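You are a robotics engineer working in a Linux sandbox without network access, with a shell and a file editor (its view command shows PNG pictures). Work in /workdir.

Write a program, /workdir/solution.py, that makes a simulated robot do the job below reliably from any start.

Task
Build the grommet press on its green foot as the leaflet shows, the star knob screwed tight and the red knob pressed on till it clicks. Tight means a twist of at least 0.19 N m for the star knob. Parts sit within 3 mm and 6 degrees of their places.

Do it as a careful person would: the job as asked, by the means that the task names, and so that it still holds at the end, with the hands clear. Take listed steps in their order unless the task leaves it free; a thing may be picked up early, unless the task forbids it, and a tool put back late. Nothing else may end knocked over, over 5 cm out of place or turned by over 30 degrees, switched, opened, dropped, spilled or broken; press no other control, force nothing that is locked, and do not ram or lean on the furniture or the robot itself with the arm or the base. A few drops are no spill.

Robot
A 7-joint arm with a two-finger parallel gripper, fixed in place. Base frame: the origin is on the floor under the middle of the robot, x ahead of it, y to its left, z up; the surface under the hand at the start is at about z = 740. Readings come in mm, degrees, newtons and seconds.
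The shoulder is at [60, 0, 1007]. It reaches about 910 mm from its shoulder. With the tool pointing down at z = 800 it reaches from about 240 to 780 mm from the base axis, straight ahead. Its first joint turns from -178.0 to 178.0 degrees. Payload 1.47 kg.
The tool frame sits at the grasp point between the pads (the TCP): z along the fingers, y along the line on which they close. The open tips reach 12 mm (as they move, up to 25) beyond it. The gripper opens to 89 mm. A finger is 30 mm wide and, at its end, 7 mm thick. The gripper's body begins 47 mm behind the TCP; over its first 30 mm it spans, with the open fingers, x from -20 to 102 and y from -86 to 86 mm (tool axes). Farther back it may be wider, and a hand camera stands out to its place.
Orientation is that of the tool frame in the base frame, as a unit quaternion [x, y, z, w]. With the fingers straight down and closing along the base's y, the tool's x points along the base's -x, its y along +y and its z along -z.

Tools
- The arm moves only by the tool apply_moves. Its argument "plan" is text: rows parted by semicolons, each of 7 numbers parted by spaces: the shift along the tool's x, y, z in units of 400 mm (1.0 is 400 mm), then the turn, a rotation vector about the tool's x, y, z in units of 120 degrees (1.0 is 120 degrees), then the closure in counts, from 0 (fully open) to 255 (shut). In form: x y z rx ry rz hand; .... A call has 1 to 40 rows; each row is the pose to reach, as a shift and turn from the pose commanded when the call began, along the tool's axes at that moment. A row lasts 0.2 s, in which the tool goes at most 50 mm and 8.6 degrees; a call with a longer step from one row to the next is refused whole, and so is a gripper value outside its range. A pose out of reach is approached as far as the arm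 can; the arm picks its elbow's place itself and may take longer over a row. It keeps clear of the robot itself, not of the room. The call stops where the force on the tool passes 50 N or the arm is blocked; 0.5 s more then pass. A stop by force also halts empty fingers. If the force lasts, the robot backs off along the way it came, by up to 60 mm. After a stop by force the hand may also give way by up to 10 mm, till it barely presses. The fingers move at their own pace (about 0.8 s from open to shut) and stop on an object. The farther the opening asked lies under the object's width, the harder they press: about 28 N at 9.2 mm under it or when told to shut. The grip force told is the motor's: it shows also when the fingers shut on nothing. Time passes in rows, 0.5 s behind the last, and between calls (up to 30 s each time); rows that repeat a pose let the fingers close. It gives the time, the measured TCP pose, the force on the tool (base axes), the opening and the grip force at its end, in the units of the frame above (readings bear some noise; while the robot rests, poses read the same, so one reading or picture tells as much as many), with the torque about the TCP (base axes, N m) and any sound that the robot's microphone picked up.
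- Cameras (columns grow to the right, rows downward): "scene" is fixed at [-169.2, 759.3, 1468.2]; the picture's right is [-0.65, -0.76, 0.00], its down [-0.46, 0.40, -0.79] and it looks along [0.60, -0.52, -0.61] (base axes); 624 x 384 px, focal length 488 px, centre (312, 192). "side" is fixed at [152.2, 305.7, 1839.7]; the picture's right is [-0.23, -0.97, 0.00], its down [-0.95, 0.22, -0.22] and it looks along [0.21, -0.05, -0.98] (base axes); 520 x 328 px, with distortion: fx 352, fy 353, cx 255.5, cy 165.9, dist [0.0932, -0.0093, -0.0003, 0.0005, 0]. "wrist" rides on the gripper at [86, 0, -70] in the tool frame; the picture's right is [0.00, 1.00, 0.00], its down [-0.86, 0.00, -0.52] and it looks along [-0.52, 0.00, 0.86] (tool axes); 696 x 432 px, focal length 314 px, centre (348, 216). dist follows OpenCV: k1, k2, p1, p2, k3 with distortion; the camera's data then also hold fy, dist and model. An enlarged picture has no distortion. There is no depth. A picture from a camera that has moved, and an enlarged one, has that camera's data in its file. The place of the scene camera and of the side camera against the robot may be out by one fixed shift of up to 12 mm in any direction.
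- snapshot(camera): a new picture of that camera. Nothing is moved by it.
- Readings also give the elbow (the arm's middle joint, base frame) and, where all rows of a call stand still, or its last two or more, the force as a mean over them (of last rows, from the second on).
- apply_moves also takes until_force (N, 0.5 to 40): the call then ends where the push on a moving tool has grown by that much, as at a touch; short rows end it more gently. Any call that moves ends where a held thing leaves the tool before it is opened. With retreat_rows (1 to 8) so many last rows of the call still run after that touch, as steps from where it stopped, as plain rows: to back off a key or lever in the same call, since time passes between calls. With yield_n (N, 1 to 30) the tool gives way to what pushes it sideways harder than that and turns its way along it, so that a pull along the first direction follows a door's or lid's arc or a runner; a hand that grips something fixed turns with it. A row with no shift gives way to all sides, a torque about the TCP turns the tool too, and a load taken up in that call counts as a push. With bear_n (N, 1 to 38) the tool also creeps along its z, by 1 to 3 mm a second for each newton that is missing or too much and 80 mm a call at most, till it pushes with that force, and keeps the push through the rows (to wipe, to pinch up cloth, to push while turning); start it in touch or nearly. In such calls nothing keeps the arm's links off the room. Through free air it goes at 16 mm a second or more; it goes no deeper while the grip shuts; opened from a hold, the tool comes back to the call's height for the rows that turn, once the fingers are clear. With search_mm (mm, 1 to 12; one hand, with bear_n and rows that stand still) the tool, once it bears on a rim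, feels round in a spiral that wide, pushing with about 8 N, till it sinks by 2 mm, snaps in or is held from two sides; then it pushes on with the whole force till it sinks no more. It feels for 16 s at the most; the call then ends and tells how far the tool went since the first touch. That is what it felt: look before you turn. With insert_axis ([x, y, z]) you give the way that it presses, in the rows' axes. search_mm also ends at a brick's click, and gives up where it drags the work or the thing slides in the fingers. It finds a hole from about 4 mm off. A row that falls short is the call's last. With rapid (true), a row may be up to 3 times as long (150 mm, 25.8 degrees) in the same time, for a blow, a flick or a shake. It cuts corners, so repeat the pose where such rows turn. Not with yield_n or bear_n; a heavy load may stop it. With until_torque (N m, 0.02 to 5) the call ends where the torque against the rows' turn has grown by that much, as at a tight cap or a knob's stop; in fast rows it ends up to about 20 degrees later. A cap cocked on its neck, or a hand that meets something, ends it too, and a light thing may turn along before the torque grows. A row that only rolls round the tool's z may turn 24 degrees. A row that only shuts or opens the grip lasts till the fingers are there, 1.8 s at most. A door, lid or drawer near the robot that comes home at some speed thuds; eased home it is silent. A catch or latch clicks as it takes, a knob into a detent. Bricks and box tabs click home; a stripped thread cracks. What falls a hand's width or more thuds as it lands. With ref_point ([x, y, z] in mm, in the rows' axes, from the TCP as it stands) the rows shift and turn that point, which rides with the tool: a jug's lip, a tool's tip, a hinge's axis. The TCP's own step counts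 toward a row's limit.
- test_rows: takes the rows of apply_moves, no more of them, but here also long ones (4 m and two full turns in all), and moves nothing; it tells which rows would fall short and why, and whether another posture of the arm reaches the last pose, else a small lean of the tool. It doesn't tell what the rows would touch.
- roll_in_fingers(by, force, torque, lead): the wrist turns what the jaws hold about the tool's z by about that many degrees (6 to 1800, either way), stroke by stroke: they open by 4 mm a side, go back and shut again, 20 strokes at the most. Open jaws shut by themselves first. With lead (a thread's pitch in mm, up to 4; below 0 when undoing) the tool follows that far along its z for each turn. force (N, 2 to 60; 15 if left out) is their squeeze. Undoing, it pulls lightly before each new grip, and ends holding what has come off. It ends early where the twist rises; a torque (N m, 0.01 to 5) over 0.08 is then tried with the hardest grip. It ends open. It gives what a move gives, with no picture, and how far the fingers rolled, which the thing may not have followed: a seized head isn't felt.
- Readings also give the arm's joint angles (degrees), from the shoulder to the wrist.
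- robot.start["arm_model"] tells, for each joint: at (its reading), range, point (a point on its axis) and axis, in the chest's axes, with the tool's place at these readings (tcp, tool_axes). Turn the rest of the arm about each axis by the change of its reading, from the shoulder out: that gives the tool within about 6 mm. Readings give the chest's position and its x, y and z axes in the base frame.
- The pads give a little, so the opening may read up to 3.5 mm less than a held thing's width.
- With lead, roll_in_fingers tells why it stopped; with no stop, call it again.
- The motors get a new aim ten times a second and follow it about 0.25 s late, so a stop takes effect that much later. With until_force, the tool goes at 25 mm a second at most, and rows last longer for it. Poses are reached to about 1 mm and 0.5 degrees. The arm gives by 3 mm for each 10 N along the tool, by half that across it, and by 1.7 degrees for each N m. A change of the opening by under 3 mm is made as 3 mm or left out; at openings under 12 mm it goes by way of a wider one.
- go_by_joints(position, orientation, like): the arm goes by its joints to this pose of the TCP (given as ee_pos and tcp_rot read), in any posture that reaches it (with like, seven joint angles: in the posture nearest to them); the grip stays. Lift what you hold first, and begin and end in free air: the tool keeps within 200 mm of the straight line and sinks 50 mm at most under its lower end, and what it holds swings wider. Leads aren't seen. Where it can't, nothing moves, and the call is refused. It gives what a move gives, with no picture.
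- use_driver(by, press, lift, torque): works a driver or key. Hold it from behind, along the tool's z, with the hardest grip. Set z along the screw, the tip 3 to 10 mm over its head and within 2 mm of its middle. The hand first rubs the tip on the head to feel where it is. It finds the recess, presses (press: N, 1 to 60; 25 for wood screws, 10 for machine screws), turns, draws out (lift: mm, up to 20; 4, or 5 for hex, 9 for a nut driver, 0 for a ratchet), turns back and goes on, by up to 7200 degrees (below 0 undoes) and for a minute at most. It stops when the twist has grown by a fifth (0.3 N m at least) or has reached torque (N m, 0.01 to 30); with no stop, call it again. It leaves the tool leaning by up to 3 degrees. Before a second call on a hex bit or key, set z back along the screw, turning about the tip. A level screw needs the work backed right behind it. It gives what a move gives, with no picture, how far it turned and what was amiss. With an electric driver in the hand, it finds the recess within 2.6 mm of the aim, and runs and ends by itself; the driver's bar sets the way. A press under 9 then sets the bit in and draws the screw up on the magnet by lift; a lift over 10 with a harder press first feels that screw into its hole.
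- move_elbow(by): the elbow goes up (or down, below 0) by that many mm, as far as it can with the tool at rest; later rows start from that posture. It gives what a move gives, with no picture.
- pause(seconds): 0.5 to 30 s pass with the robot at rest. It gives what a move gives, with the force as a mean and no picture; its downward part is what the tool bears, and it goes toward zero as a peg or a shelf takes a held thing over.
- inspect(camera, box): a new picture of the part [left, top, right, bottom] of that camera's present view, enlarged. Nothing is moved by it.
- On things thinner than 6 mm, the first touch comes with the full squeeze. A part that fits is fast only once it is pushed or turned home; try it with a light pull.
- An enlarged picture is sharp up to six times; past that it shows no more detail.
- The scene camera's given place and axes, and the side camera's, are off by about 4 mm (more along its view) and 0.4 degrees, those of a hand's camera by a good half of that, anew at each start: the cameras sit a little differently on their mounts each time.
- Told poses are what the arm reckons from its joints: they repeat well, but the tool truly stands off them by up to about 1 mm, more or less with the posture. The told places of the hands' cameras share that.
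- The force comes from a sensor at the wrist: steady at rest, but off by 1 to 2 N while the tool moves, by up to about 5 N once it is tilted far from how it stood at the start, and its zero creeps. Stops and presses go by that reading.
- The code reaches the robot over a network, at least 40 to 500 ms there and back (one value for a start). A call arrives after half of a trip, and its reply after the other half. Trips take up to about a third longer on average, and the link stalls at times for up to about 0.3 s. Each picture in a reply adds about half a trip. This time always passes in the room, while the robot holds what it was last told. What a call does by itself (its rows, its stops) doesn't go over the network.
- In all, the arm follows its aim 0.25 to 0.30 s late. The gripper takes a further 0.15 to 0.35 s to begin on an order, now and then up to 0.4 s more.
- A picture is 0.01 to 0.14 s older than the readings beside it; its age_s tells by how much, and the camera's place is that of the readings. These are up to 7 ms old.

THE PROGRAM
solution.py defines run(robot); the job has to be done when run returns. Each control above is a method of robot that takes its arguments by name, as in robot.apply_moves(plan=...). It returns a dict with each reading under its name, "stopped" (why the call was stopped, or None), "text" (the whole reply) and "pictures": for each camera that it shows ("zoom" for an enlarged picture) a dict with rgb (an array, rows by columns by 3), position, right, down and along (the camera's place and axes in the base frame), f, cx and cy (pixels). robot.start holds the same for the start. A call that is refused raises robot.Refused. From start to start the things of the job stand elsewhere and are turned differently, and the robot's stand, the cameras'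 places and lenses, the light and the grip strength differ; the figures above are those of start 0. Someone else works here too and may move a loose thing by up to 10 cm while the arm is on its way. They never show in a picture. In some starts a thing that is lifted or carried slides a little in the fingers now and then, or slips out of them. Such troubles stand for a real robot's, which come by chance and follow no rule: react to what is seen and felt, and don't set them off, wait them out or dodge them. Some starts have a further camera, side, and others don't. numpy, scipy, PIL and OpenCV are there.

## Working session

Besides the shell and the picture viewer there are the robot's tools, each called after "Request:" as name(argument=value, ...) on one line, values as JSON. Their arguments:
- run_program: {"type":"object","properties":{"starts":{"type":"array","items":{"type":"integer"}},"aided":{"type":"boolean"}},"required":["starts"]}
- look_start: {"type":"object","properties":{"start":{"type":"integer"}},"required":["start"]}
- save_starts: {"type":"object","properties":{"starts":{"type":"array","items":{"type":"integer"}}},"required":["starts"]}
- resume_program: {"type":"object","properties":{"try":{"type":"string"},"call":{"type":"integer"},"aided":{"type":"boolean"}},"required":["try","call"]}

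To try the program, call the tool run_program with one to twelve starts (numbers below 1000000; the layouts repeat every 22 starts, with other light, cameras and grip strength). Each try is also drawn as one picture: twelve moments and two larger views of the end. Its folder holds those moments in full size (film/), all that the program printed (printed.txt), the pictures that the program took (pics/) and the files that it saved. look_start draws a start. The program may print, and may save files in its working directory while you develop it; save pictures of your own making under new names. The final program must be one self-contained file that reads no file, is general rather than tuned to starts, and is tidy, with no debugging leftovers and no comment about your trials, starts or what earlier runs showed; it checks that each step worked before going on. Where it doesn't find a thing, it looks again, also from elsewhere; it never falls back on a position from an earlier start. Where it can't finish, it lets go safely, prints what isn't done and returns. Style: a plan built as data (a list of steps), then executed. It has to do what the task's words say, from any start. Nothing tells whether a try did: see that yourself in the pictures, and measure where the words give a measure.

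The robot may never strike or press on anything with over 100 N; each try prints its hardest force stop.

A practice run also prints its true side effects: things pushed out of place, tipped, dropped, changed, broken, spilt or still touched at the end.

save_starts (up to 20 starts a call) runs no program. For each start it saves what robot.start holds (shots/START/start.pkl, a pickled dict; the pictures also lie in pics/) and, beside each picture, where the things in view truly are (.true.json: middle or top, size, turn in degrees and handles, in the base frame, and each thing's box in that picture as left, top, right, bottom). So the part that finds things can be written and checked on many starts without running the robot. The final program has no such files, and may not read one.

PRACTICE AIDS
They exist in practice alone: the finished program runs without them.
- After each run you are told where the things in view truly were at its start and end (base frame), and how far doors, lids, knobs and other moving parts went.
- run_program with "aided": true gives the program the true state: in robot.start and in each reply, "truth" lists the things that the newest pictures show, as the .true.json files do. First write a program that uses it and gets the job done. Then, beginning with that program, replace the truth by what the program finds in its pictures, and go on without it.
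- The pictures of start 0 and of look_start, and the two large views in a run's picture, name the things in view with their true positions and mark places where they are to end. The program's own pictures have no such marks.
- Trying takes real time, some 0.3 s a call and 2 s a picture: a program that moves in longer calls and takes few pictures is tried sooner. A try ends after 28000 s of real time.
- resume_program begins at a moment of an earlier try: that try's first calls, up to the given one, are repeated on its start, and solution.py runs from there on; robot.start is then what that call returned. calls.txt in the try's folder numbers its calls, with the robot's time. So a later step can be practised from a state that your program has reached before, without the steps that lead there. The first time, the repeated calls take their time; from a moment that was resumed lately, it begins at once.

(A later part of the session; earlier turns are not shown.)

```bash
cd /workdir/dev; cat src/10_geometry.py src/20_parts.py
```

```text
"""Builds the grommet press: finds the parts with the cameras and fits them in the leaflet's order.

Lengths are in mm, angles in degrees, forces in N. Poses are 4 x 4 matrices in the base frame.
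"""
from collections import namedtuple
from copy import copy
from itertools import product

import cv2
import numpy as np
from scipy.spatial.transform import Rotation

TABLE = 740.0
BASE = np.eye(3)
X, Y, Z = BASE
UP = Z


# ---------------------------------------------------------------- poses

def frame(at=(0, 0, 0), turn=(0, 0, 0)):
    """The pose with this origin and this rotation vector."""
    pose = np.eye(4)
    pose[:3, :3] = Rotation.from_rotvec(np.asarray(turn, float), degrees=True).as_matrix()
    pose[:3, 3] = at
    return pose


def standing(x, y, yaw=0.0, height=0.0):
    """The pose of an upright thing whose underside is at this height over the table."""
    return frame((x, y, TABLE + height), (0, 0, yaw))


def shifted(pose, by):
    return frame(by) @ pose


def raised(pose, by):
    return shifted(pose, (0, 0, by))


def inverse(pose):
    return np.linalg.inv(pose)


def apply(pose, points):
    return np.asarray(points, float) @ pose[:3, :3].T + pose[:3, 3]


def turn_of(pose):
    return Rotation.from_matrix(pose[:3, :3]).as_rotvec(degrees=True)


def yaw_of(pose):
    return np.degrees(np.arctan2(pose[1, 0], pose[0, 0]))


def tilt_of(pose):
    return np.degrees(np.arccos(np.clip(pose[2, 2], -1, 1)))


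def wrap(angle, period=360.0):
    return (angle + period / 2) % period - period / 2


def unit(vectors):
    return vectors / (np.linalg.norm(vectors, axis=-1, keepdims=True) + 1e-12)


def grid(*axes):
    return np.stack(np.meshgrid(*axes, indexing="ij"), -1).reshape(-1, len(axes))


def span(reach, step):
    """Even steps from -reach to reach, with zero among them."""
    count = int(np.ceil(reach / step))
    return np.arange(-count, count + 1) * step


# ---------------------------------------------------------------- shapes

class Body:
    """An upright solid: a round, box or star section whose size follows (size, height) pairs.

    A box is longer along x by twice `longer`; `bore` is a hole of the same section;
    `lean` moves the section along y for each mm of height. The rings of the pairs listed in `smooth`
    show only as part of the outline, those in `blank` not at all.
    """

    LOBE = 2.3

    def __init__(self, section, outer, bore=(), at=(0, 0), longer=0.0, lean=0.0, smooth=(), blank=()):
        self.section, self.at, self.longer, self.lean = section, np.array(at, float), longer, lean
        self.outer = np.array(outer, float)
        self.bore = np.array(bore, float).reshape(-1, 2)
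        self.smooth, self.blank = smooth, blank

    def size_at(self, x, y):
        if self.section == "box":
            return np.maximum(np.abs(x) - self.longer, np.abs(y))
        if self.section == "star":
            return np.hypot(x, y) - self.LOBE * np.cos(6 * np.arctan2(y, x))
        return np.hypot(x, y)

    def depth(self, points, hollow=True):
        """About how far the points lie inside the solid; below zero outside."""
        z = points[..., 2]
        size = self.size_at(points[..., 0] - self.at[0], points[..., 1] - self.at[1] - self.lean * z)
        depth = np.minimum(np.interp(z, self.outer[:, 1], self.outer[:, 0]) - size,
                           np.minimum(z - self.outer[0, 1], self.outer[-1, 1] - z))
        if hollow and len(self.bore):
            bore = np.interp(z, self.bore[:, 1], self.bore[:, 0], left=-99)
            depth = np.minimum(depth, size - bore)
        return depth

    def outline(self, size, z, count):
        """Points round the section, with their directions."""
        if self.section == "box":
            corners = self.corners(size, z)
            sides = np.roll(corners, -1, 0) - corners
            along = (np.arange(count // 4) + 1) / (count // 4 + 1)
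            points = corners[:, None] + along[:, None] * sides[:, None]
            return points.reshape(-1, 3), np.repeat(unit(sides), count // 4, 0)
        angle = (np.arange(count) + 0.5) * 2 * np.pi / count
        radius = size + (self.LOBE * np.cos(6 * angle) if self.section == "star" else 0)
        points = np.stack([radius * np.cos(angle), radius * np.sin(angle), 0 * angle], 1)
        return points + [*self.at, z], unit(np.roll(points, -1, 0) - np.roll(points, 1, 0))

    def corners(self, size, z):
        a, b = size + self.longer, size
        return np.array([[a, b, z], [-a, b, z], [-a, -b, z], [a, -b, z]]) + [*self.at, 0] + [0, self.lean * z, 0]

    def skin(self, step):
        """Points all over the solid's outside, about `step` apart."""
        heights = np.linspace(self.outer[0, 1], self.outer[-1, 1], int(np.ptp(self.outer[:, 1]) / step) + 2)
        rings = [(np.interp(z, self.outer[:, 1], self.outer[:, 0]), z) for z in heights]
        rings += [(size, heights[-1]) for size in np.arange(self.outer[-1, 0] - step, 0, -step)]
        found = [self.outline(size, z, 4 * int(2 * (size + self.longer) / step + 2))[0] for size, z in rings]
        return np.vstack(found + [self.corners(*ring) for ring in rings if self.section == "box"])

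    def flanks(self, size, z, eye):
        """Where the upright lines that a camera at `eye` sees cross this height."""
        if self.section == "box":
            return self.corners(size, z)
        way = eye[:2] - self.at
        half = np.arccos(min(1.0, size / (np.linalg.norm(way) + 1e-6)))
        angle = np.arctan2(way[1], way[0]) + np.array([half, -half])
        return np.stack([size * np.cos(angle), size * np.sin(angle), 0 * angle], 1) + [*self.at, z]

    def edges(self, eye):
        """Points on the solid's edges and on its outline as seen from `eye`, with their directions."""
        found = []
        for index, (size, z) in enumerate(np.vstack([self.outer, self.bore])):
            count = 96 if self.section == "star" else 4 * int(np.clip(round(0.7 * size + 3), 6, 18))
            points, ways = self.outline(size, z, count)
            shown = np.full(count, index not in self.blank)
            if index in self.smooth:
                shown = self.depth(points + 1.5 * unit(points - eye)) < 0
            found.append((points[shown], ways[shown]))
        for low, high in zip(self.outer, self.outer[1:]):
            count = int(min(high[1] - low[1], 64) / 4)
            if count and self.section != "star":
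                start, end = self.flanks(*low, eye), self.flanks(*high, eye)
                along = (np.arange(count) + 0.5) / count
                points = start[:, None] + along[:, None] * (end - start)[:, None]
                found.append((points.reshape(-1, 3), np.repeat(unit(end - start), count, 0)))
        return found


class Coil(Body):
    """A wire wound round z, whose height follows (turns, height) pairs; from outside it counts as a cylinder."""

    def __init__(self, radius, wire, course):
        self.radius, self.wire, self.course = radius, wire, np.array(course, float).T
        super().__init__("round", [(radius + wire, 0), (radius + wire, self.course[1, -1] + wire)])

    def depth(self, points, hollow=True):
        if not hollow:
            return super().depth(points, hollow)
        x, y, z = np.moveaxis(points, -1, 0)
        share = np.arctan2(y, x) / (2 * np.pi)
        turn = share + np.round(np.interp(z, *self.course[::-1]) - share)
        return self.wire - np.hypot(np.hypot(x, y) - self.radius, z - np.interp(turn, *self.course, left=-9, right=-9))

    def edges(self, eye):
        turn = np.linspace(0, self.course[0, -1], 170)
        angle = 2 * np.pi * turn
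        line = np.stack([self.radius * np.cos(angle), self.radius * np.sin(angle), np.interp(turn, *self.course)], 1)
        ways = unit(np.gradient(line, axis=0))
        side = self.wire * unit(np.cross(ways, eye - line))
        return [(line + side, ways), (line - side, ways)]


class Shape:
    """A thing made of bodies, with its origin in its underside.

    It looks the same after a turn by `period` about its z; 0 stands for a round thing.
    """

    def __init__(self, name, tint, period, *bodies):
        self.name, self.tint, self.period, self.bodies = name, tint, period, bodies
        self.height = max(body.outer[-1, 1] for body in bodies)
        self.hull = [np.vstack([body.corners(size, z) if body.section == "box" else body.outline(size, z, 24)[0]
                                for size, z in body.outer]) for body in bodies]
        points = np.vstack(self.hull)
        self.middle = (points.min(0) + points.max(0)) / 2
        self.corners = points
        self.radius = np.linalg.norm(points - self.middle, axis=1).max()
        self.skin = np.vstack([body.skin(max(4.0, self.radius / 35)) for body in bodies])

    def about(self, point):
        """The same shape, to be turned about this point of it when it is fitted to pictures."""
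        shape = copy(self)
        shape.middle = np.asarray(point, float)
        return shape

    def twins(self, pose):
        """The poses that look the same as this one; a tilted round thing's first twin has its y level."""
        level = np.degrees(np.arctan2(pose[2, 1], pose[2, 0])) if not self.period and 5 < tilt_of(pose) < 175 else 0
        return [pose @ frame(turn=(0, 0, level + turn)) for turn in range(0, 360, self.period or 15)]

    def twin_like(self, pose, other):
        """The twin of the pose that is turned most like the other pose."""
        between = inverse(pose) @ other
        turn = np.degrees(np.arctan2(between[1, 0] - between[0, 1], between[0, 0] + between[1, 1]))
        return pose @ frame(turn=(0, 0, turn - (wrap(turn, self.period) if self.period else 0)))

    def yaws(self, pose):
        """How far the thing has to be turned on its ground to look the same again."""
        return 360 if 5 < tilt_of(pose) < 175 else self.period

    def spins(self, pose):
        """The twins that pictures tell from the pose, which only a coil has."""
        coiled = isinstance(self.bodies[0], Coil)
        return [pose @ frame(turn=(0, 0, turn)) for turn in range(0, 360, 24 if coiled else 360)]

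    def resting(self, turn):
        """The pose that lays the thing, turned so, on the plane z = 0 with its middle over the origin."""
        pose = frame(turn=turn)
        return shifted(pose, -np.append(apply(pose, self.middle)[:2], apply(pose, self.corners)[:, 2].min()))

    def depth(self, points, hollow=True):
        return np.max([body.depth(points, hollow) for body in self.bodies], axis=0)

    def edges(self, eye):
        """The edge points that the thing doesn't itself hide from `eye`, with their directions."""
        found = [edge for body in self.bodies for edge in body.edges(eye)]
        points, ways = np.vstack([edge[0] for edge in found]), np.vstack([edge[1] for edge in found])
        seen = ~self.hides(points, eye, min(2 * self.radius, 150), 0.05)
        return points[seen], ways[seen]

    def hides(self, points, eye, within, by):
        """Which points' sight lines to `eye` cut the thing deeper than `by`, within this distance of them."""
        steps = np.concatenate([[0.3, 0.7], np.arange(1.2, 12, 1.0), np.arange(12, within, 2.5)])
        return self.depth(points[:, None] + steps[:, None] * unit(eye - points)[:, None]).max(1) > by


# ---------------------------------------------------------------- the things of the job

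# The foot's origin lies under its column; its x points to the die's boss.
THROAT = 80.0
COLUMN = (Body("box", [(10, 16), (10, 111), (8, 113)]), Body("round", [(5, 113), (5, 127), (4, 130)]))
BOSS = Body("round", [(18, 16), (18, 32)], [(5.1, 16), (5.1, 31), (6.2, 32)], at=(THROAT, 0), blank=(2,))
BOLTS = [Body("round", [(6.5, 14), (6.5, 21)], at=(40 + x, y), blank=(0,)) for x in (-80, 80) for y in (-30, 30)]
FOOT = Shape("foot", "green", 360,
             Body("box", [(44.5, 0.6), (44.5, 14)], longer=50, at=(40, 0)), *COLUMN, BOSS, *BOLTS)
FITTINGS = Shape("fittings", "steel", 360, *COLUMN, *BOLTS)
HOLDER = Shape("holder", "wood", 180,
               Body("box", [(28, 0), (28, 36)], longer=32))
LEAFLET = Shape("leaflet", "paper", 360,
                Body("box", [(1, 0), (1, 265)], longer=209, lean=0.53))
DIE = Shape("die", "brass", 0,
            Body("round", [(4.75, 0), (4.75, 14)]), Body("round", [(11, 14), (11, 25), (10.1, 26)]),
            Body("round", [(3, 26), (2, 29)]))
RISER = Shape("riser", "black", 90,
              Body("box", [(16, 0), (16, 64)], [(11.75, 0), (10.25, 1.5), (10.25, 62.5), (11.75, 64)]))
HEAD = Shape("head", "green", 360,
             Body("box", [(18, 0), (18, 34)], [(11.75, 0), (10.25, 1.5), (10.25, 32.5), (11.75, 34)]),
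             Body("box", [(11, 0), (11, 34)], longer=13, at=(41, 0)),
             Body("round", [(18, 0), (18, 34)], [(7.25, 0), (7.25, 32.4), (8.8, 34)], at=(THROAT, 0)),
             Body("round", [(16, 34), (16, 39)], [(11.2, 34), (11.2, 37.4), (12.8, 39)], at=(THROAT, 0)))
STAR = Shape("star knob", "black", 60,
             Body("round", [(11, 0), (11, 10)], [(5.5, 0)]), Body("star", [(19, 10), (19, 22.1), (17, 24)]))
SPRING = Shape("spring", "steel", 0,
               Coil(9.3, 1, [(0, 1), (1, 3), (6, 27), (7, 29)]))
RAM = Shape("ram", "steel", 0,
            Body("round", [(7, 0), (7, 82)]), Body("round", [(12, 82), (12, 87.5)]),
            Body("round", [(5, 87.5), (5, 100.5), (3.5, 102)]))
PALM = Shape("red knob", "red", 0,
             Body("round", [(12, 0), (12, 16)], [(6.5, 0), (5.2, 1.3)]),
             Body("round", [(22, 16), (22, 26), (17.6, 30.3), (10, 32.3), (1, 33)], smooth=(2, 3), blank=(4,)))

# Where the die and the ram stand in their holder.
POCKETS = {DIE: frame((30, 0, 22)), RAM: frame((-30, 0, 5))}

# The ways in which a part can come to rest, as turns from upright; the later, the farther from it.
RESTS = {DIE: [(0, tilt, 0) for tilt in (0, 65, 90, 159, 180)],
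         RISER: [(0, 0, 0), (0, 90, 0)],
         HEAD: [(0, 0, 0), (0, -90, 0), (90, 0, 0), (-90, 0, 0), (0, 183.5, 0)],
         STAR: [(tilt, 0, 0) for tilt in (0, 50, 90, 180)],
         SPRING: [(0, 0, 0), (0, 90, 0)],
         RAM: [(0, 0, 0), (0, 86.5, 0)],
         PALM: [(0, tilt, 0) for tilt in (0, 58, 90, 180)]}

# Where the pads may meet a part, the line they close along, and how wide it is there; the first is for fitting.
Grip = namedtuple("Grip", "at axis width")
GRIPS = {DIE: [Grip((0, 0, 21), Y, 22), Grip((0, 0, 17.5), Y, 22)],
         RISER: [Grip((0, 0, 56), Y, 32), Grip((0, 0, 40), Y, 32), Grip((0, 0, 32), Z, 64)],
         HEAD: [Grip((41, 0, 17), Y, 22), Grip((THROAT, 0, 17), Y, 36), Grip((0, 0, 17), Y, 36),
                Grip((41, 0, 17), Z, 34), Grip((THROAT, 0, 19.5), Z, 39)],
         STAR: [Grip((0, 0, 17), Y, 37.5), Grip((0, 0, 17), X, 42.6), Grip((0, 0, 14), X, 42.6), Grip((0, 0, 12), Z, 24)],
         SPRING: [Grip((0, 0, 20), Y, 20.6), Grip((0, 0, 15), Y, 20.6), Grip((0, 0, 15), Z, 30)],
         RAM: [Grip((0, 0, 85), Y, 24), Grip((0, 0, 50), Y, 14), Grip((0, 0, 40), Y, 14)],
         PALM: [Grip((0, 0, 21), Y, 44), Grip((0, 0, 19), Y, 44), Grip((0, 0, 7), Y, 24), Grip((0, 0, 16.5), Z, 33)]}


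class Hand:
    """The gripper at an opening, as boxes in the tool frame."""

    WIDEST, PAD = 88.8, 15.5

    def __init__(self, opening):
        gap, tip = opening / 2, self.tip(opening)
        finger = [(-self.PAD, self.PAD, gap, gap + 7, tip - 47, tip),
                  (-9, 9, gap, gap + 15, tip - 47, tip - 9),
                  (-15, 15, gap, gap + 18, tip - 62, tip - 38),
                  (-12, 12, gap, gap + 28, tip - 66, tip - 46),
                  (-12, 12, gap, min(gap + 40, 86), tip - 72, tip - 53),
                  (-8, 8, 45, min(gap + 52, 87), -95, tip - 61)]
        trunk = [(-25, 25, -53, 53, -75, -45), (-38, 38, -53, 53, -150, -75), (-50, -25, -22, 22, -120, -68),
                 (68, 104, -14, 14, -90, -47), (30, 90, -7, 7, -125, -78), (-50, 50, -50, 50, -300, -150)]
        other = [(x0, x1, -y1, -y0, z0, z1) for x0, x1, y0, y1, z0, z1 in finger]
        boxes = np.array(finger + other + trunk, float).reshape(-1, 3, 2)
        self.centres, self.halves = boxes.mean(2), np.ptp(boxes, axis=2) / 2
        self.hull = [grid(*box) for box in boxes[[0, 1, 2, 6, 7, 8]]]
        self.middle = np.zeros(3)
        self.corners = np.vstack([grid(*box) for box in boxes])

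    @staticmethod
    def tip(opening):
        """How far the fingertips reach beyond the TCP."""
        return float(np.interp(opening, (0, 19, 37, 54, 72, 89), (24.5, 25.5, 24.6, 22.4, 18.3, 12.4)))

    def clearance(self, pose, points, enough=30.0):
        """The distance from the gripper at this pose to the nearest of the points, up to `enough`."""
        local = apply(inverse(pose), points).astype(np.float32)
        local = local[((local > self.corners.min(0) - enough) & (local < self.corners.max(0) + enough)).all(1)]
        if not len(local):
            return enough
        gaps = np.maximum(np.abs(local[:, None] - self.centres.astype(np.float32)) - self.halves.astype(np.float32), 0)
        return min(enough, float(np.sqrt((gaps * gaps).sum(2).min())))
```

```bash
cd /workdir/dev; cat src/30_vision.py
```

```text
# ---------------------------------------------------------------- pictures and edge fitting

class View:
    """A picture with its camera.

    `free` marks the pixels that are of use, and `others` lists things that may hide the one that is looked at.
    """

    def __init__(self, picture, mount=None):
        self.rgb = np.ascontiguousarray(picture["rgb"])
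        self.f = picture["f"]
        self.centre = np.array([picture["cx"], picture["cy"]]) - 0.5
        axes = np.column_stack([picture["right"], picture["down"], picture["along"]])
        self.told = frame(picture["position"], Rotation.from_matrix(axes).as_rotvec(degrees=True))
        self.pose = self.told if mount is None else self.told @ mount
        self.free = np.ones(self.rgb.shape[:2], np.uint8)
        self.tone = np.sqrt(self.rgb.astype(np.float32) + 8)
        self.slopes, self.others = {}, []

    @property
    def eye(self):
        return self.pose[:3, 3]

    def local(self, points):
        return (points - self.eye) @ self.pose[:3, :3]

    def project(self, points):
        local = self.local(points)
        return self.centre + self.f * local[..., :2] / np.maximum(local[..., 2:], 1.0)

    def scale(self, point):
        """Pixels to the mm at this point."""
        return self.f / max(self.local(point)[2], 1.0)

    def silhouette(self, shape, pose):
        mask = np.zeros_like(self.free)
        for points in shape.hull:
            pixels = np.clip(self.project(apply(pose, points)), -20000, 20000)
            cv2.fillConvexPoly(mask, cv2.convexHull(np.round(pixels).astype(np.int32)), 1)
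        return mask

    def cover(self, shape, pose, margin=1.5):
        """Leaves out the pixels of a thing that stands in the way."""
        width = 2 * int(min(25, margin * self.scale(apply(pose, shape.middle)))) + 3
        self.free[cv2.dilate(self.silhouette(shape, pose), np.ones((width, width), np.uint8)) > 0] = 0

    def shows(self, pixels):
        return sample(self.free, pixels, cv2.INTER_NEAREST) > 0

    def slope(self, blur):
        """The products of the colour's slopes at this blur, and the level of their grain."""
        blur = 0.8 * 1.5 ** max(0, round(np.log(blur / 0.8) / np.log(1.5)))
        if blur not in self.slopes:
            tone = cv2.GaussianBlur(self.tone, (0, 0), blur)
            dx, dy = (cv2.Sobel(tone, cv2.CV_32F, *order, scale=blur / 8) for order in ((1, 0), (0, 1)))
            products = np.dstack([(dx * dx).sum(2), (dx * dy).sum(2), (dy * dy).sum(2)])
            self.slopes[blur] = products, np.sqrt(np.median(products[::4, ::4, 0]))
        return self.slopes[blur]

    def edge_strength(self, pixels, normals, blur):
        """How steeply the colour changes along the normals rather than across them, in units of a faint edge."""
        products, grain = self.slope(blur)
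        xx, xy, yy = np.moveaxis(sample(products, pixels), -1, 0)
        across = normals[..., 0] ** 2 * xx + 2 * normals[..., 0] * normals[..., 1] * xy + normals[..., 1] ** 2 * yy
        along = xx + yy - across
        return np.maximum(np.sqrt(np.maximum(across, 0)) - np.sqrt(np.maximum(along, 0)), 0) / (0.05 + 2 * grain)

    def edges(self, shape, pose):
        """The shape's edge points in view: in its own frame, as pixels, and their normals in the picture."""
        points, ways = shape.edges(apply(inverse(pose), self.eye))
        for other, other_pose in self.others:
            seen = ~other.hides(apply(inverse(other_pose) @ pose, points), apply(inverse(other_pose), self.eye), 120, 0.5)
            points, ways = points[seen], ways[seen]
        pixels = self.project(apply(pose, points))
        along = unit(self.project(apply(pose, points + 0.1 * ways)) - pixels)
        seen = self.shows(pixels)
        return points[seen], pixels[seen], (along[:, ::-1] * [1, -1])[seen]


def sample(image, pixels, method=cv2.INTER_LINEAR):
    """The image's values at the pixels; zero outside it."""
    flat = pixels.reshape(-1, 2).astype(np.float32)
    padded = np.vstack([flat, np.zeros((1024 - len(flat) % 1024, 2), np.float32)]).reshape(-1, 1024, 2)
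    values = cv2.remap(image, padded, None, method)
    return values.reshape(-1, *image.shape[2:])[:len(flat)].reshape(pixels.shape[:-1] + image.shape[2:])


def nudged(shape, pose, shift=(0, 0, 0), turn=(0, 0, 0)):
    """The pose after a shift and a turn about the shape's middle, both in base axes."""
    middle = apply(pose, shape.middle)
    return frame(middle + shift, turn) @ frame(-middle) @ pose


def edge_scores(shape, pose, views, shifts, width):
    """How well the shape's edges, taken as `width` mm wide, match the views after each shift: 0 to 1."""
    total, count = np.zeros(len(shifts)), 0
    for view in views:
        points, _, normals = view.edges(shape, pose)
        stride = 1 + len(points) * len(shifts) // 100000
        if len(points):
            pixels = view.project(apply(pose, points[::stride]) + shifts[:, None])
            strength = view.edge_strength(pixels, normals[::stride], width * view.scale(apply(pose, shape.middle)))
            total += len(points) * (strength / (strength + 1)).mean(1)
            count += len(points)
    return total / max(count, 30)


def edge_score(shape, pose, views, width=0.15):
    return edge_scores(shape, pose, views, np.zeros((1, 3)), width)[0]


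def certainty(shape, pose, views):
    """Like the edge score, but along the direction that fits worst, so that one straight line can't earn it."""
    scores = []
    for view in views:
        _, pixels, normals = view.edges(shape, pose)
        strength = view.edge_strength(pixels, normals, 0.25 * view.scale(apply(pose, shape.middle)))
        found, due = (np.linalg.eigvalsh(weights * normals.T @ normals)[0] for weights in (strength / (strength + 1), 1))
        scores.append(found / max(due, 3))
    return np.mean(scores or 0)


def search(shape, pose, views, reach, step, axes=BASE):
    """The best pose on a grid; `reach` gives how far to look in each shift and turn along the axes."""
    shifts = grid(*(span(far, step) for far in reach[:3])) @ axes.T
    turns = grid(*(span(far, np.degrees(1.5 * step / shape.radius)) for far in reach[3:])) @ axes.T
    poses = [nudged(shape, pose, turn=turn) for turn in turns]
    scores = np.array([edge_scores(shape, pose, views, shifts, 0.55 * step) for pose in poses])
    turn, shift = np.unravel_index(scores.argmax(), scores.shape)
    return shifted(poses[turn], shifts[shift])


def edge_offsets(view, pixels, normals, reach):
    """How far along its normal each point's edge lies, in pixels, and how sure that is."""
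    step = max(0.5, reach / 6)
    offsets = np.arange(-12, 13) * step
    strength = view.edge_strength(pixels[:, None] + offsets[:, None] * normals[:, None], normals[:, None], step)
    before, here, after = strength[:, :-2], strength[:, 1:-1], strength[:, 2:]
    merit = (here > before) * (here >= after) * here ** 2 / (here ** 2 + 1) * np.exp(-(offsets[1:-1] / reach) ** 2)
    best = np.arange(len(pixels)), merit.argmax(1)
    fine = 0.5 * (after[best] - before[best]) / np.maximum(2 * here[best] - before[best] - after[best], 1e-6)
    return offsets[1:-1][best[1]] + step * np.clip(fine, -0.5, 0.5), merit[best]


def edge_equations(shape, pose, view, reach, axes):
    """Linear equations that tie changes of the pose and of the camera's mount to the edges found, in mm."""
    points, pixels, normals = view.edges(shape, pose)
    scale = view.scale(apply(pose, shape.middle))
    offsets, weights = edge_offsets(view, pixels, normals, max(reach * scale, 1.2))
    local = view.local(apply(pose, points))
    pull = np.column_stack([normals, -(normals * local[:, :2]).sum(1) / local[:, 2]]) * view.f / local[:, 2:] / scale
    push, lever = pull @ view.pose[:3, :3].T @ axes, (points - shape.middle) @ pose[:3, :3].T @ axes
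    rows = np.hstack([push, np.radians(np.cross(lever, push)), -pull, -np.radians(np.cross(local, pull))])
    return rows, offsets / scale, weights


def refine(shape, pose, views, spread, reaches=(1.2, 0.8, 0.5, 0.35, 0.25), axes=BASE, mount_spread=None):
    """Fits the shape's edges to the views; `spread` tells how far each shift and turn may be out.

    With `mount_spread` the mount of the views' camera is fitted too, and the views are set by it.
    """
    spread = np.concatenate([spread, np.zeros(6) if mount_spread is None else mount_spread])
    change, start, cameras = np.zeros(12), pose, [view.pose for view in views]
    for reach in reaches:
        found = [edge_equations(shape, pose, view, reach, axes) for view in views]
        rows, offsets, weights = (np.concatenate(column) for column in zip(*found))
        scaled, step = rows * spread, np.zeros(12)
        for _ in range(4):
            trust = weights / (1 + ((offsets - scaled @ step) / (0.6 * reach)) ** 2) / (2.5 * reach) ** 2
            step = np.linalg.solve(scaled.T @ (trust[:, None] * scaled) + np.eye(12), scaled.T @ (trust * offsets) - change)
        change += step
        pose = nudged(shape, start, *(change * spread)[:6].reshape(2, 3) @ axes.T)
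        if mount_spread is not None:
            for view, camera in zip(views, cameras):
                view.pose = camera @ frame(*(change * spread)[6:].reshape(2, 3))
    return pose


def fitted(shape, pose, views, reach, step, axes=BASE, spread=None):
    """The pose searched for within `reach`, then refined; `spread` is as in refine."""
    if spread is None:
        spread = np.minimum(reach, step * np.array([1, 1, 1, 2, 2, 2]))
    pose = search(shape, pose, views, reach, step, axes)
    return refine(shape, pose, views, spread, step * np.array([1.5, 1, 0.6, 0.45, 0.35]), axes)


def best_of(shape, poses, views, width=0.25):
    """The pose whose edges match the views best, with its score."""
    return max(((edge_score(shape, pose, views, width), pose) for pose in poses), key=lambda find: find[0])


def slid(shape, pose, views, reach):
    """The pose of a resting thing, slid and turned on its ground until its edges fit."""
    turn = min(1.5 * reach, shape.yaws(pose) / 2)
    spins = shape.spins(pose) if reach > 3 else [pose]
    if len(spins) > 1:
        pose = best_of(shape, [search(shape, pose, views, (reach, reach, 0, 0, 0, turn), 1.0) for pose in spins], views, 0.4)[1]
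        reach, turn = 1.5, 10
    sag = 0.0 if tilt_of(pose) < 2 else 1.0
    return fitted(shape, pose, views, (reach, reach, 0, 0, 0, turn), 0.7, spread=(0.7, 0.7, 0.5, sag, sag, min(turn, 3)))


def settled(part, views, at, grounds):
    """The best pose for a part that has come to rest in some way near a point."""
    step, found = max(1.5, part.radius / 22), []
    for turn, ground in product(RESTS[part], grounds):
        rest = standing(*at[:2], 0, ground) @ part.resting(turn)
        pose = search(part, rest, views, (14, 14, 0, 0, 0, part.yaws(rest) / 2), step)
        found.append(best_of(part, [slid(part, pose, views, 3.5)], views))
    found.sort(key=lambda find: -find[0])
    if found[0][0] < 0.5:
        propped = [search(part, raised(pose, 6), views, (8, 8, 10, 22, 22, 15), 1.6 * step) for _, pose in found[:2]]
        propped = [fitted(part, pose, views, (2, 2, 2, 4, 4, 4), 0.6 * step) for pose in propped]
        score, pose = best_of(part, propped, views)
        found.append((score - 0.08, pose))
    return max(found, key=lambda find: find[0])[1]


def perched(part, seat, depth, views):
    """The best pose for a part that is on its seat or up to `depth` short of it."""
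    start = raised(seat, depth / 2)
    turn = 30 if part is STAR else 2 if part.period else 0
    found = [search(part, pose, views, (0.7, 0.7, depth / 2 + 2, 0, 0, turn), 0.7) for pose in part.spins(start)]
    pose = best_of(part, found, views, 0.3)[1]
    return refine(part, pose, views, (0.3, 0.3, 0.7, 0.3, 0.3, 2 if turn or len(found) > 1 else 0))
```

```bash
cd /workdir/dev; cat src/35_survey.py src/40_arm.py
```

```text
# ---------------------------------------------------------------- finding things on the table

def ramp(values, zero, one):
    return np.clip((values - zero) / (one - zero), 0, 1)


def table_colour(view, around):
    """The log colour of the table top near a point."""
    pixels = view.project(grid(around[0] + span(200, 10), around[1] + span(200, 10), [TABLE]))
    pixels = pixels[view.shows(pixels)]
    colours = sample(view.rgb, pixels) if len(pixels) > 100 else view.rgb[view.free > 0]
    return np.median(np.log(colours.astype(np.float32) + 6), axis=0)


def tints(view, around):
    """For each material, how much each pixel looks like it (0 to 1), judged against the table's grey."""
    logs = np.log(cv2.GaussianBlur(view.rgb.astype(np.float32), (0, 0), 0.7) + 6) - table_colour(view, around)
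    light = logs[..., 1]
    red, blue = logs[..., 0] - light, logs[..., 2] - light
    grey = ramp(np.hypot(red, blue), 0.24, 0.14)
    ground = cv2.medianBlur(view.rgb[..., 1], 2 * int(22 * view.scale(np.append(around[:2], TABLE))) + 3)
    speckle = np.abs(light - cv2.GaussianBlur(light, (0, 0), 2.0)) * ramp(ground, 20, 45)
    return {"green": ramp(blue, -0.08, -0.17) * ramp(red, 0.01, -0.04) * ramp(red, -0.42, -0.3) * ramp(light, 0.3, 0.1),
            "red": ramp(red, 0.55, 0.8),
            "wood": ramp(red, 0.12, 0.2) * ramp(red, 0.7, 0.55) * ramp(blue, -0.2, -0.3),
            "brass": ramp(blue, -0.65, -0.9) * ramp(red, 1.0, 0.8),
            "black": ramp(light, -0.5, -0.85) * grey,
            "paper": ramp(light, 0.05, 0.25) * grey,
            "steel": ramp(cv2.GaussianBlur(speckle, (0, 0), 1.0), 0.02, 0.09) * grey}


class Chart:
    """What several views show over a square of the table, on a grid."""

    CELL = 3.0

    def __init__(self, views, centre, reach):
        self.views, self.masks = views, [view.free.copy() for view in views]
        self.tints = [tints(view, centre) for view in views]
        self.xs, self.ys = (middle + span(reach, self.CELL) for middle in centre[:2])
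        self.cells = grid(self.xs, self.ys, [TABLE]).reshape(len(self.xs), len(self.ys), 3)

    def layer(self, tint, height):
        """How much each cell at this height has the tint, as a mean over the views that show it."""
        total, count = 0.0, 0.0
        for view, maps in zip(self.views, self.tints):
            pixels = view.project(self.cells + height * UP)
            shown = view.shows(pixels)
            total, count = total + shown * sample(maps[tint], pixels), count + shown
        return (total / np.maximum(count, 1)).astype(np.float32)

    def guesses(self, shape, rest, period, count, allowed=None):
        """The likeliest poses of a shape that rests on the table as `rest` does, turned by any yaw."""
        top = apply(rest, shape.skin)[:, 2].max()
        heights = [12.0] if shape is FOOT else [min(top, 20) * 0.7, top * 0.85]
        layers = [self.layer(shape.tint, height) for height in heights]
        side = span(shape.radius + np.linalg.norm(apply(rest, shape.middle)[:2]) + 15, self.CELL)
        best, best_yaw = np.full(self.cells.shape[:2], -9, np.float32), np.zeros(self.cells.shape[:2])
        for yaw in np.arange(0, period, 10.0) if period else [0.0]:
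            score = 0.0
            for height, layer in zip(heights, layers):
                points = apply(inverse(frame(turn=(0, 0, yaw)) @ rest), grid(side, side, [height]))
                inside = (shape.depth(points, hollow=False) > 0).astype(np.uint8).reshape(len(side), -1)
                ring = cv2.dilate(inside, np.ones((9, 9), np.uint8)) - cv2.dilate(inside, np.ones((3, 3), np.uint8))
                kernel = inside / max(inside.sum(), 1) - ring / max(ring.sum(), 1)
                score = score + cv2.filter2D(layer, -1, kernel.astype(np.float32)) / len(heights)
            best_yaw[score > best] = yaw
            best = np.maximum(best, score)
        if allowed is not None:
            best[~allowed(self.cells)] = -9
        found = []
        while len(found) < count and best.max() > 0.12:
            i, j = np.unravel_index(best.argmax(), best.shape)
            found.append((float(best[i, j]), standing(self.xs[i], self.ys[j], best_yaw[i, j]) @ rest))
            best[np.linalg.norm(self.cells - self.cells[i, j], axis=2) < max(18, 0.4 * shape.radius)] = -9
        return found

    def likeness(self, shape, pose):
        """The share of the shape's picture that has its tint."""
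        total = count = 0.0
        for view, maps in zip(self.views, self.tints):
            inside = (view.silhouette(shape, pose) & view.free) > 0
            total, count = total + maps[shape.tint][inside].sum(), count + inside.sum()
        return total / max(count, 20)

    def finds(self, shape, turns, allowed):
        """Where a thing may lie that rests in one of these ways, the likeliest place first."""
        found = []
        for rest in map(shape.resting, turns):
            yaws = shape.yaws(rest)
            long = shape.radius > 45
            for score, guess in self.guesses(shape, rest, min(yaws, 180), 3, allowed):
                ways = [nudged(shape, guess, turn=(0, 0, turn)) for turn in ((0, 180) if long and yaws == 360 else (0,))]
                turn = min(yaws / 2, 15 if long else 180)
                ways = [search(shape, spin, self.views, (6, 6, 0, 0, 0, turn), 1.5) for way in ways for spin in shape.spins(way)[::5]]
                pose = refine(shape, best_of(shape, ways, self.views, 0.8)[1], self.views, (2, 2, 0, 0, 0, min(turn, 3)), (2.5, 2, 1.5))
                found.append((score + edge_score(shape, pose, self.views, 0.8), pose))
        places = []
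        for _, pose in sorted(found, key=lambda find: -find[0]):
            if all(np.linalg.norm(apply(pose, shape.middle) - apply(other, shape.middle)) > 25 for other in places):
                places.append(pose)
        note("finds", shape.name, sorted([find[0] for find in found])[::-1][:4], [apply(pose, shape.middle) for pose in places[:3]])
        return places

    def leave_out(self, things, outline=None):
        """Leaves out the pixels of these things, and those outside the outline of these points."""
        for view, mask in zip(self.views, self.masks):
            view.free = mask.copy()
            for shape, pose in things:
                view.cover(shape, pose, 2.0)
            if outline is not None:
                pixels = np.round(view.project(outline[view.local(outline)[:, 2] > 50])).astype(np.int32)
                view.free &= cv2.fillConvexPoly(np.zeros_like(mask), cv2.convexHull(pixels), 1)

    def leaflet(self, site):
        """The leaflet's pose behind the foot, by the step from paper to ground along its lower edges."""
        slope = LEAFLET.bodies[0].lean
        rim = [((x, 8 * slope, 8), (x, -8, 0)) for x in np.linspace(-200, 200, 21)]
        rim += [((203 * side, z * slope, z), (218 * side, z * slope, z)) for side in (-1, 1) for z in range(10, 190, 15)]
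        shifts, best = grid(np.arange(50, 300, 6.0), span(300, 8), [0.0]), (-1, None)
        for turn in span(24, 2):
            pose = site @ frame(turn=(0, 0, turn - 90))
            points = apply(pose, rim) + (shifts @ site[:3, :3].T)[:, None, None]
            score = 0.0
            for view, maps in zip(self.views, self.tints):
                pixels = view.project(points)
                paper = sample(maps["paper"], pixels)
                score = score + ((paper[..., 0] - paper[..., 1]) * view.shows(pixels).all(2)).sum(1)
            if score.max() > best[0]:
                best = score.max(), shifted(pose, site[:3, :3] @ shifts[score.argmax()])
        return refine(LEAFLET, best[1], self.views, (4, 4, 0, 0, 0, 1), (5, 3, 2))


# ---------------------------------------------------------------- the arm

class Trouble(Exception):
    """A step didn't work out."""


def tool_pose(at, yaw, lean=(0, 0, 0)):
    """The tool pointing down with its camera on the side `yaw`, then leant by a level rotation vector."""
    return frame(at, lean) @ frame(turn=(0, 0, yaw)) @ frame(turn=(180, 0, 0))


def yaw_and_lean(pose):
    axis = np.cross(-UP, pose[:3, 2])
    lean = unit(axis) * np.degrees(np.arctan2(np.linalg.norm(axis), -pose[2, 2]))
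    return yaw_of(frame(turn=-lean) @ pose), lean


def blend(start, end, share):
    change = inverse(start) @ end
    return start @ frame(share * change[:3, 3], share * turn_of(change))


class Arm:
    """Moves the tool by poses in the base frame, and knows what it can reach."""

    ROLL_LIMIT = 172.0

    def __init__(self, robot):
        self.robot, self.reading, self.closure, self.heard = robot, robot.start, 0, ""
        model = robot.start["arm_model"]
        points, along = np.array(model["point"]), np.array(model["axis"][6])
        self.shoulder = points[1] + robot.start["chest position"]
        self.upper_arm, self.forearm = np.linalg.norm(points[3] - points[1]), np.linalg.norm(points[5] - points[3])
        self.crank = np.arccos(abs(unit(points[5] - points[3]) @ model["axis"][4]))
        self.hand_length = (model["tcp"] - points[5]) @ along
        self.wrist_offset = np.linalg.norm(np.cross(model["tcp"] - points[5], along))

    @property
    def pose(self):
        return frame(self.reading["ee_pos"], Rotation.from_quat(self.reading["tcp_rot"]).as_rotvec(degrees=True))

    @property
    def opening(self):
        return self.reading["opening"]

    def bearing(self, point):
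        return np.degrees(np.arctan2(*(point - self.shoulder)[1::-1]))

    def roll(self, pose):
        """The tool's yaw against the arm's bearing, which the last joint has to give."""
        return wrap(yaw_and_lean(pose)[0] - self.bearing(pose[:3, 3] - self.hand_length * pose[:3, 2]))

    def wrist(self, pose):
        """The way from the shoulder to the wrist at this pose."""
        way = pose[:3, 3] - self.hand_length * pose[:3, 2] - self.shoulder
        return way - self.wrist_offset * unit(way - (way @ pose[:3, 2]) * pose[:3, 2])

    def slack(self, pose):
        """How far the arm is from being stretched, or from being folded, at this pose."""
        way = self.wrist(pose)
        return min(self.upper_arm + self.forearm - np.linalg.norm(way), np.hypot(*way[:2]) - 115)

    def bend(self, pose):
        """How far the wrist bends down from the forearm with the elbow up; near zero it would flip over."""
        way = self.wrist(pose)
        far = np.linalg.norm(way)
        cosine = (far ** 2 + self.forearm ** 2 - self.upper_arm ** 2) / (2 * far * self.forearm)
        slope = np.arcsin(way[2] / far) - np.arccos(min(cosine, 1)) - self.crank
        return np.degrees(np.arcsin((np.sin(slope) * unit(way * (X + Y)) - np.cos(slope) * UP) @ pose[:3, 2]))

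    def within_reach(self, pose, slack=15.0):
        """The pose, drawn level towards the shoulder as far as it needs to be."""
        while self.slack(pose) < slack and np.hypot(*(pose[:3, 3] - self.shoulder)[:2]) > 400:
            pose = shifted(pose, 4 * unit((self.shoulder - pose[:3, 3]) * [1, 1, 0]))
        return pose

    def sweep(self, start, end):
        """Poses from start to end that turn the way round which the last joint allows."""
        first = self.roll(start)
        if np.allclose(start, self.pose):
            joint = -self.reading["joint angles"][6]
            first = joint + wrap(first - joint)
        leans = yaw_and_lean(start)[1], yaw_and_lean(end)[1]
        turn = self.roll(end) - first
        far = np.linalg.norm(end[:3, 3] - start[:3, 3])
        count = int(max(far / 20, abs(turn) / 7, np.linalg.norm(leans[1] - leans[0]) / 5)) + 1
        poses = []
        for share in np.arange(1, count) / count:
            at, lean = start[:3, 3] + share * (end[:3, 3] - start[:3, 3]), leans[0] + share * (leans[1] - leans[0])
            flange = at - self.hand_length * tool_pose(at, 0, lean)[:3, 2]
            poses.append(self.within_reach(tool_pose(at, first + share * turn + self.bearing(flange), lean), 8))
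        return poses + [end]

    def plan(self, poses):
        """The rows that take the tool through these poses."""
        changes = [inverse(self.pose) @ pose for pose in poses]
        return "; ".join(" ".join(f"{value:.6f}" for value in (*change[:3, 3] / 400, *turn_of(change) / 120))
                         + f" {self.closure}" for change in changes)

    def call(self, control, **arguments):
        """Uses a control of the robot; gives the reason why it stopped, if it did."""
        try:
            self.reading = getattr(self.robot, control)(**arguments)
        except self.robot.Refused as refusal:
            raise Trouble(f"the robot refused a move: {refusal}") from None
        self.heard += f" {self.reading.get('heard', '')}"
        if "left the tool" in (self.reading["stopped"] or ""):
            raise Trouble("the part slipped out of the fingers")
        return self.reading["stopped"]

    def steps(self, poses, step, turn):
        """The way through the poses, cut into rows of at most `step` mm and `turn` degrees."""
        rows, last = [], self.pose
        for pose in poses:
            change = inverse(last) @ pose
            count = int(max(np.linalg.norm(change[:3, 3]) / step, np.linalg.norm(turn_of(change)) / turn)) + 1
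            rows += [blend(last, pose, (index + 1) / count) for index in range(count)]
            last = pose
        return rows

    def move(self, *poses, step=40.0):
        """Goes through the poses in free air, and makes up for it if it ends off the last one."""
        for way in (poses, poses[-1:]):
            self.follow(self.steps(way, step, 8.0), step)
            miss = inverse(poses[-1]) @ self.pose
            if np.linalg.norm(miss[:3, 3]) < 12 and np.linalg.norm(turn_of(miss)) < 4:
                return
        raise Trouble("the arm didn't reach its pose")

    def follow(self, rows, step):
        while rows:
            turns = [np.linalg.norm(turn_of(inverse(self.pose) @ row)) for row in rows[:38]]
            count = next((index for index, turn in enumerate(turns) if turn > 165), len(turns))
            now, rows = rows[:count], rows[count:]
            stopped = self.call("apply_moves", plan=self.plan(now + now[-1:]))
            if stopped:
                raise Trouble(f"the arm stopped on its way: {stopped}")
            if rows:
                rows = self.steps(rows, step + 5, 8.4)

    def untwist(self):
        """Brings the elbow back over the arm if it has wandered aside; the tool has to be high up."""
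        if abs(self.reading["joint angles"][2]) > 35:
            bearing = self.bearing(self.pose[:3, 3])
            pose = tool_pose(apply(standing(*self.shoulder[:2], bearing), (420, 0, 340)), bearing)
            self.move(*self.sweep(self.pose, pose))
            self.call("go_by_joints", position=pose[:3, 3].tolist(), like=[bearing, 0, 0, 100, 0, 90, 0],
                      orientation=Rotation.from_matrix(pose[:3, :3]).as_quat().tolist())

    def lower(self, pose, *heights):
        """Comes down over a pose in stages, each of which corrects what the last fell short by."""
        for height in heights:
            self.move(raised(pose, height), step=15.0)

    def feel(self, pose, force, step=5.0):
        """Goes slowly towards the pose; tells whether it met something first."""
        return bool(self.call("apply_moves", plan=self.plan(self.steps([pose], step, 2.0)[:40]), until_force=force))

    def grope(self):
        """Bears down on a rim and feels round for the hole."""
        self.call("apply_moves", plan=self.plan([self.pose] * 3), bear_n=10, search_mm=4,
                  insert_axis=(-UP @ self.pose[:3, :3]).tolist())

    def grip(self, opening):
        """Drives the fingers to an opening; 0 shuts them on what lies between them."""
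        self.closure = int(round(255 * (1 - np.clip(opening / Hand.WIDEST, 0, 1))))
        self.call("apply_moves", plan=self.plan([self.pose] * 3))
        return self.opening
```

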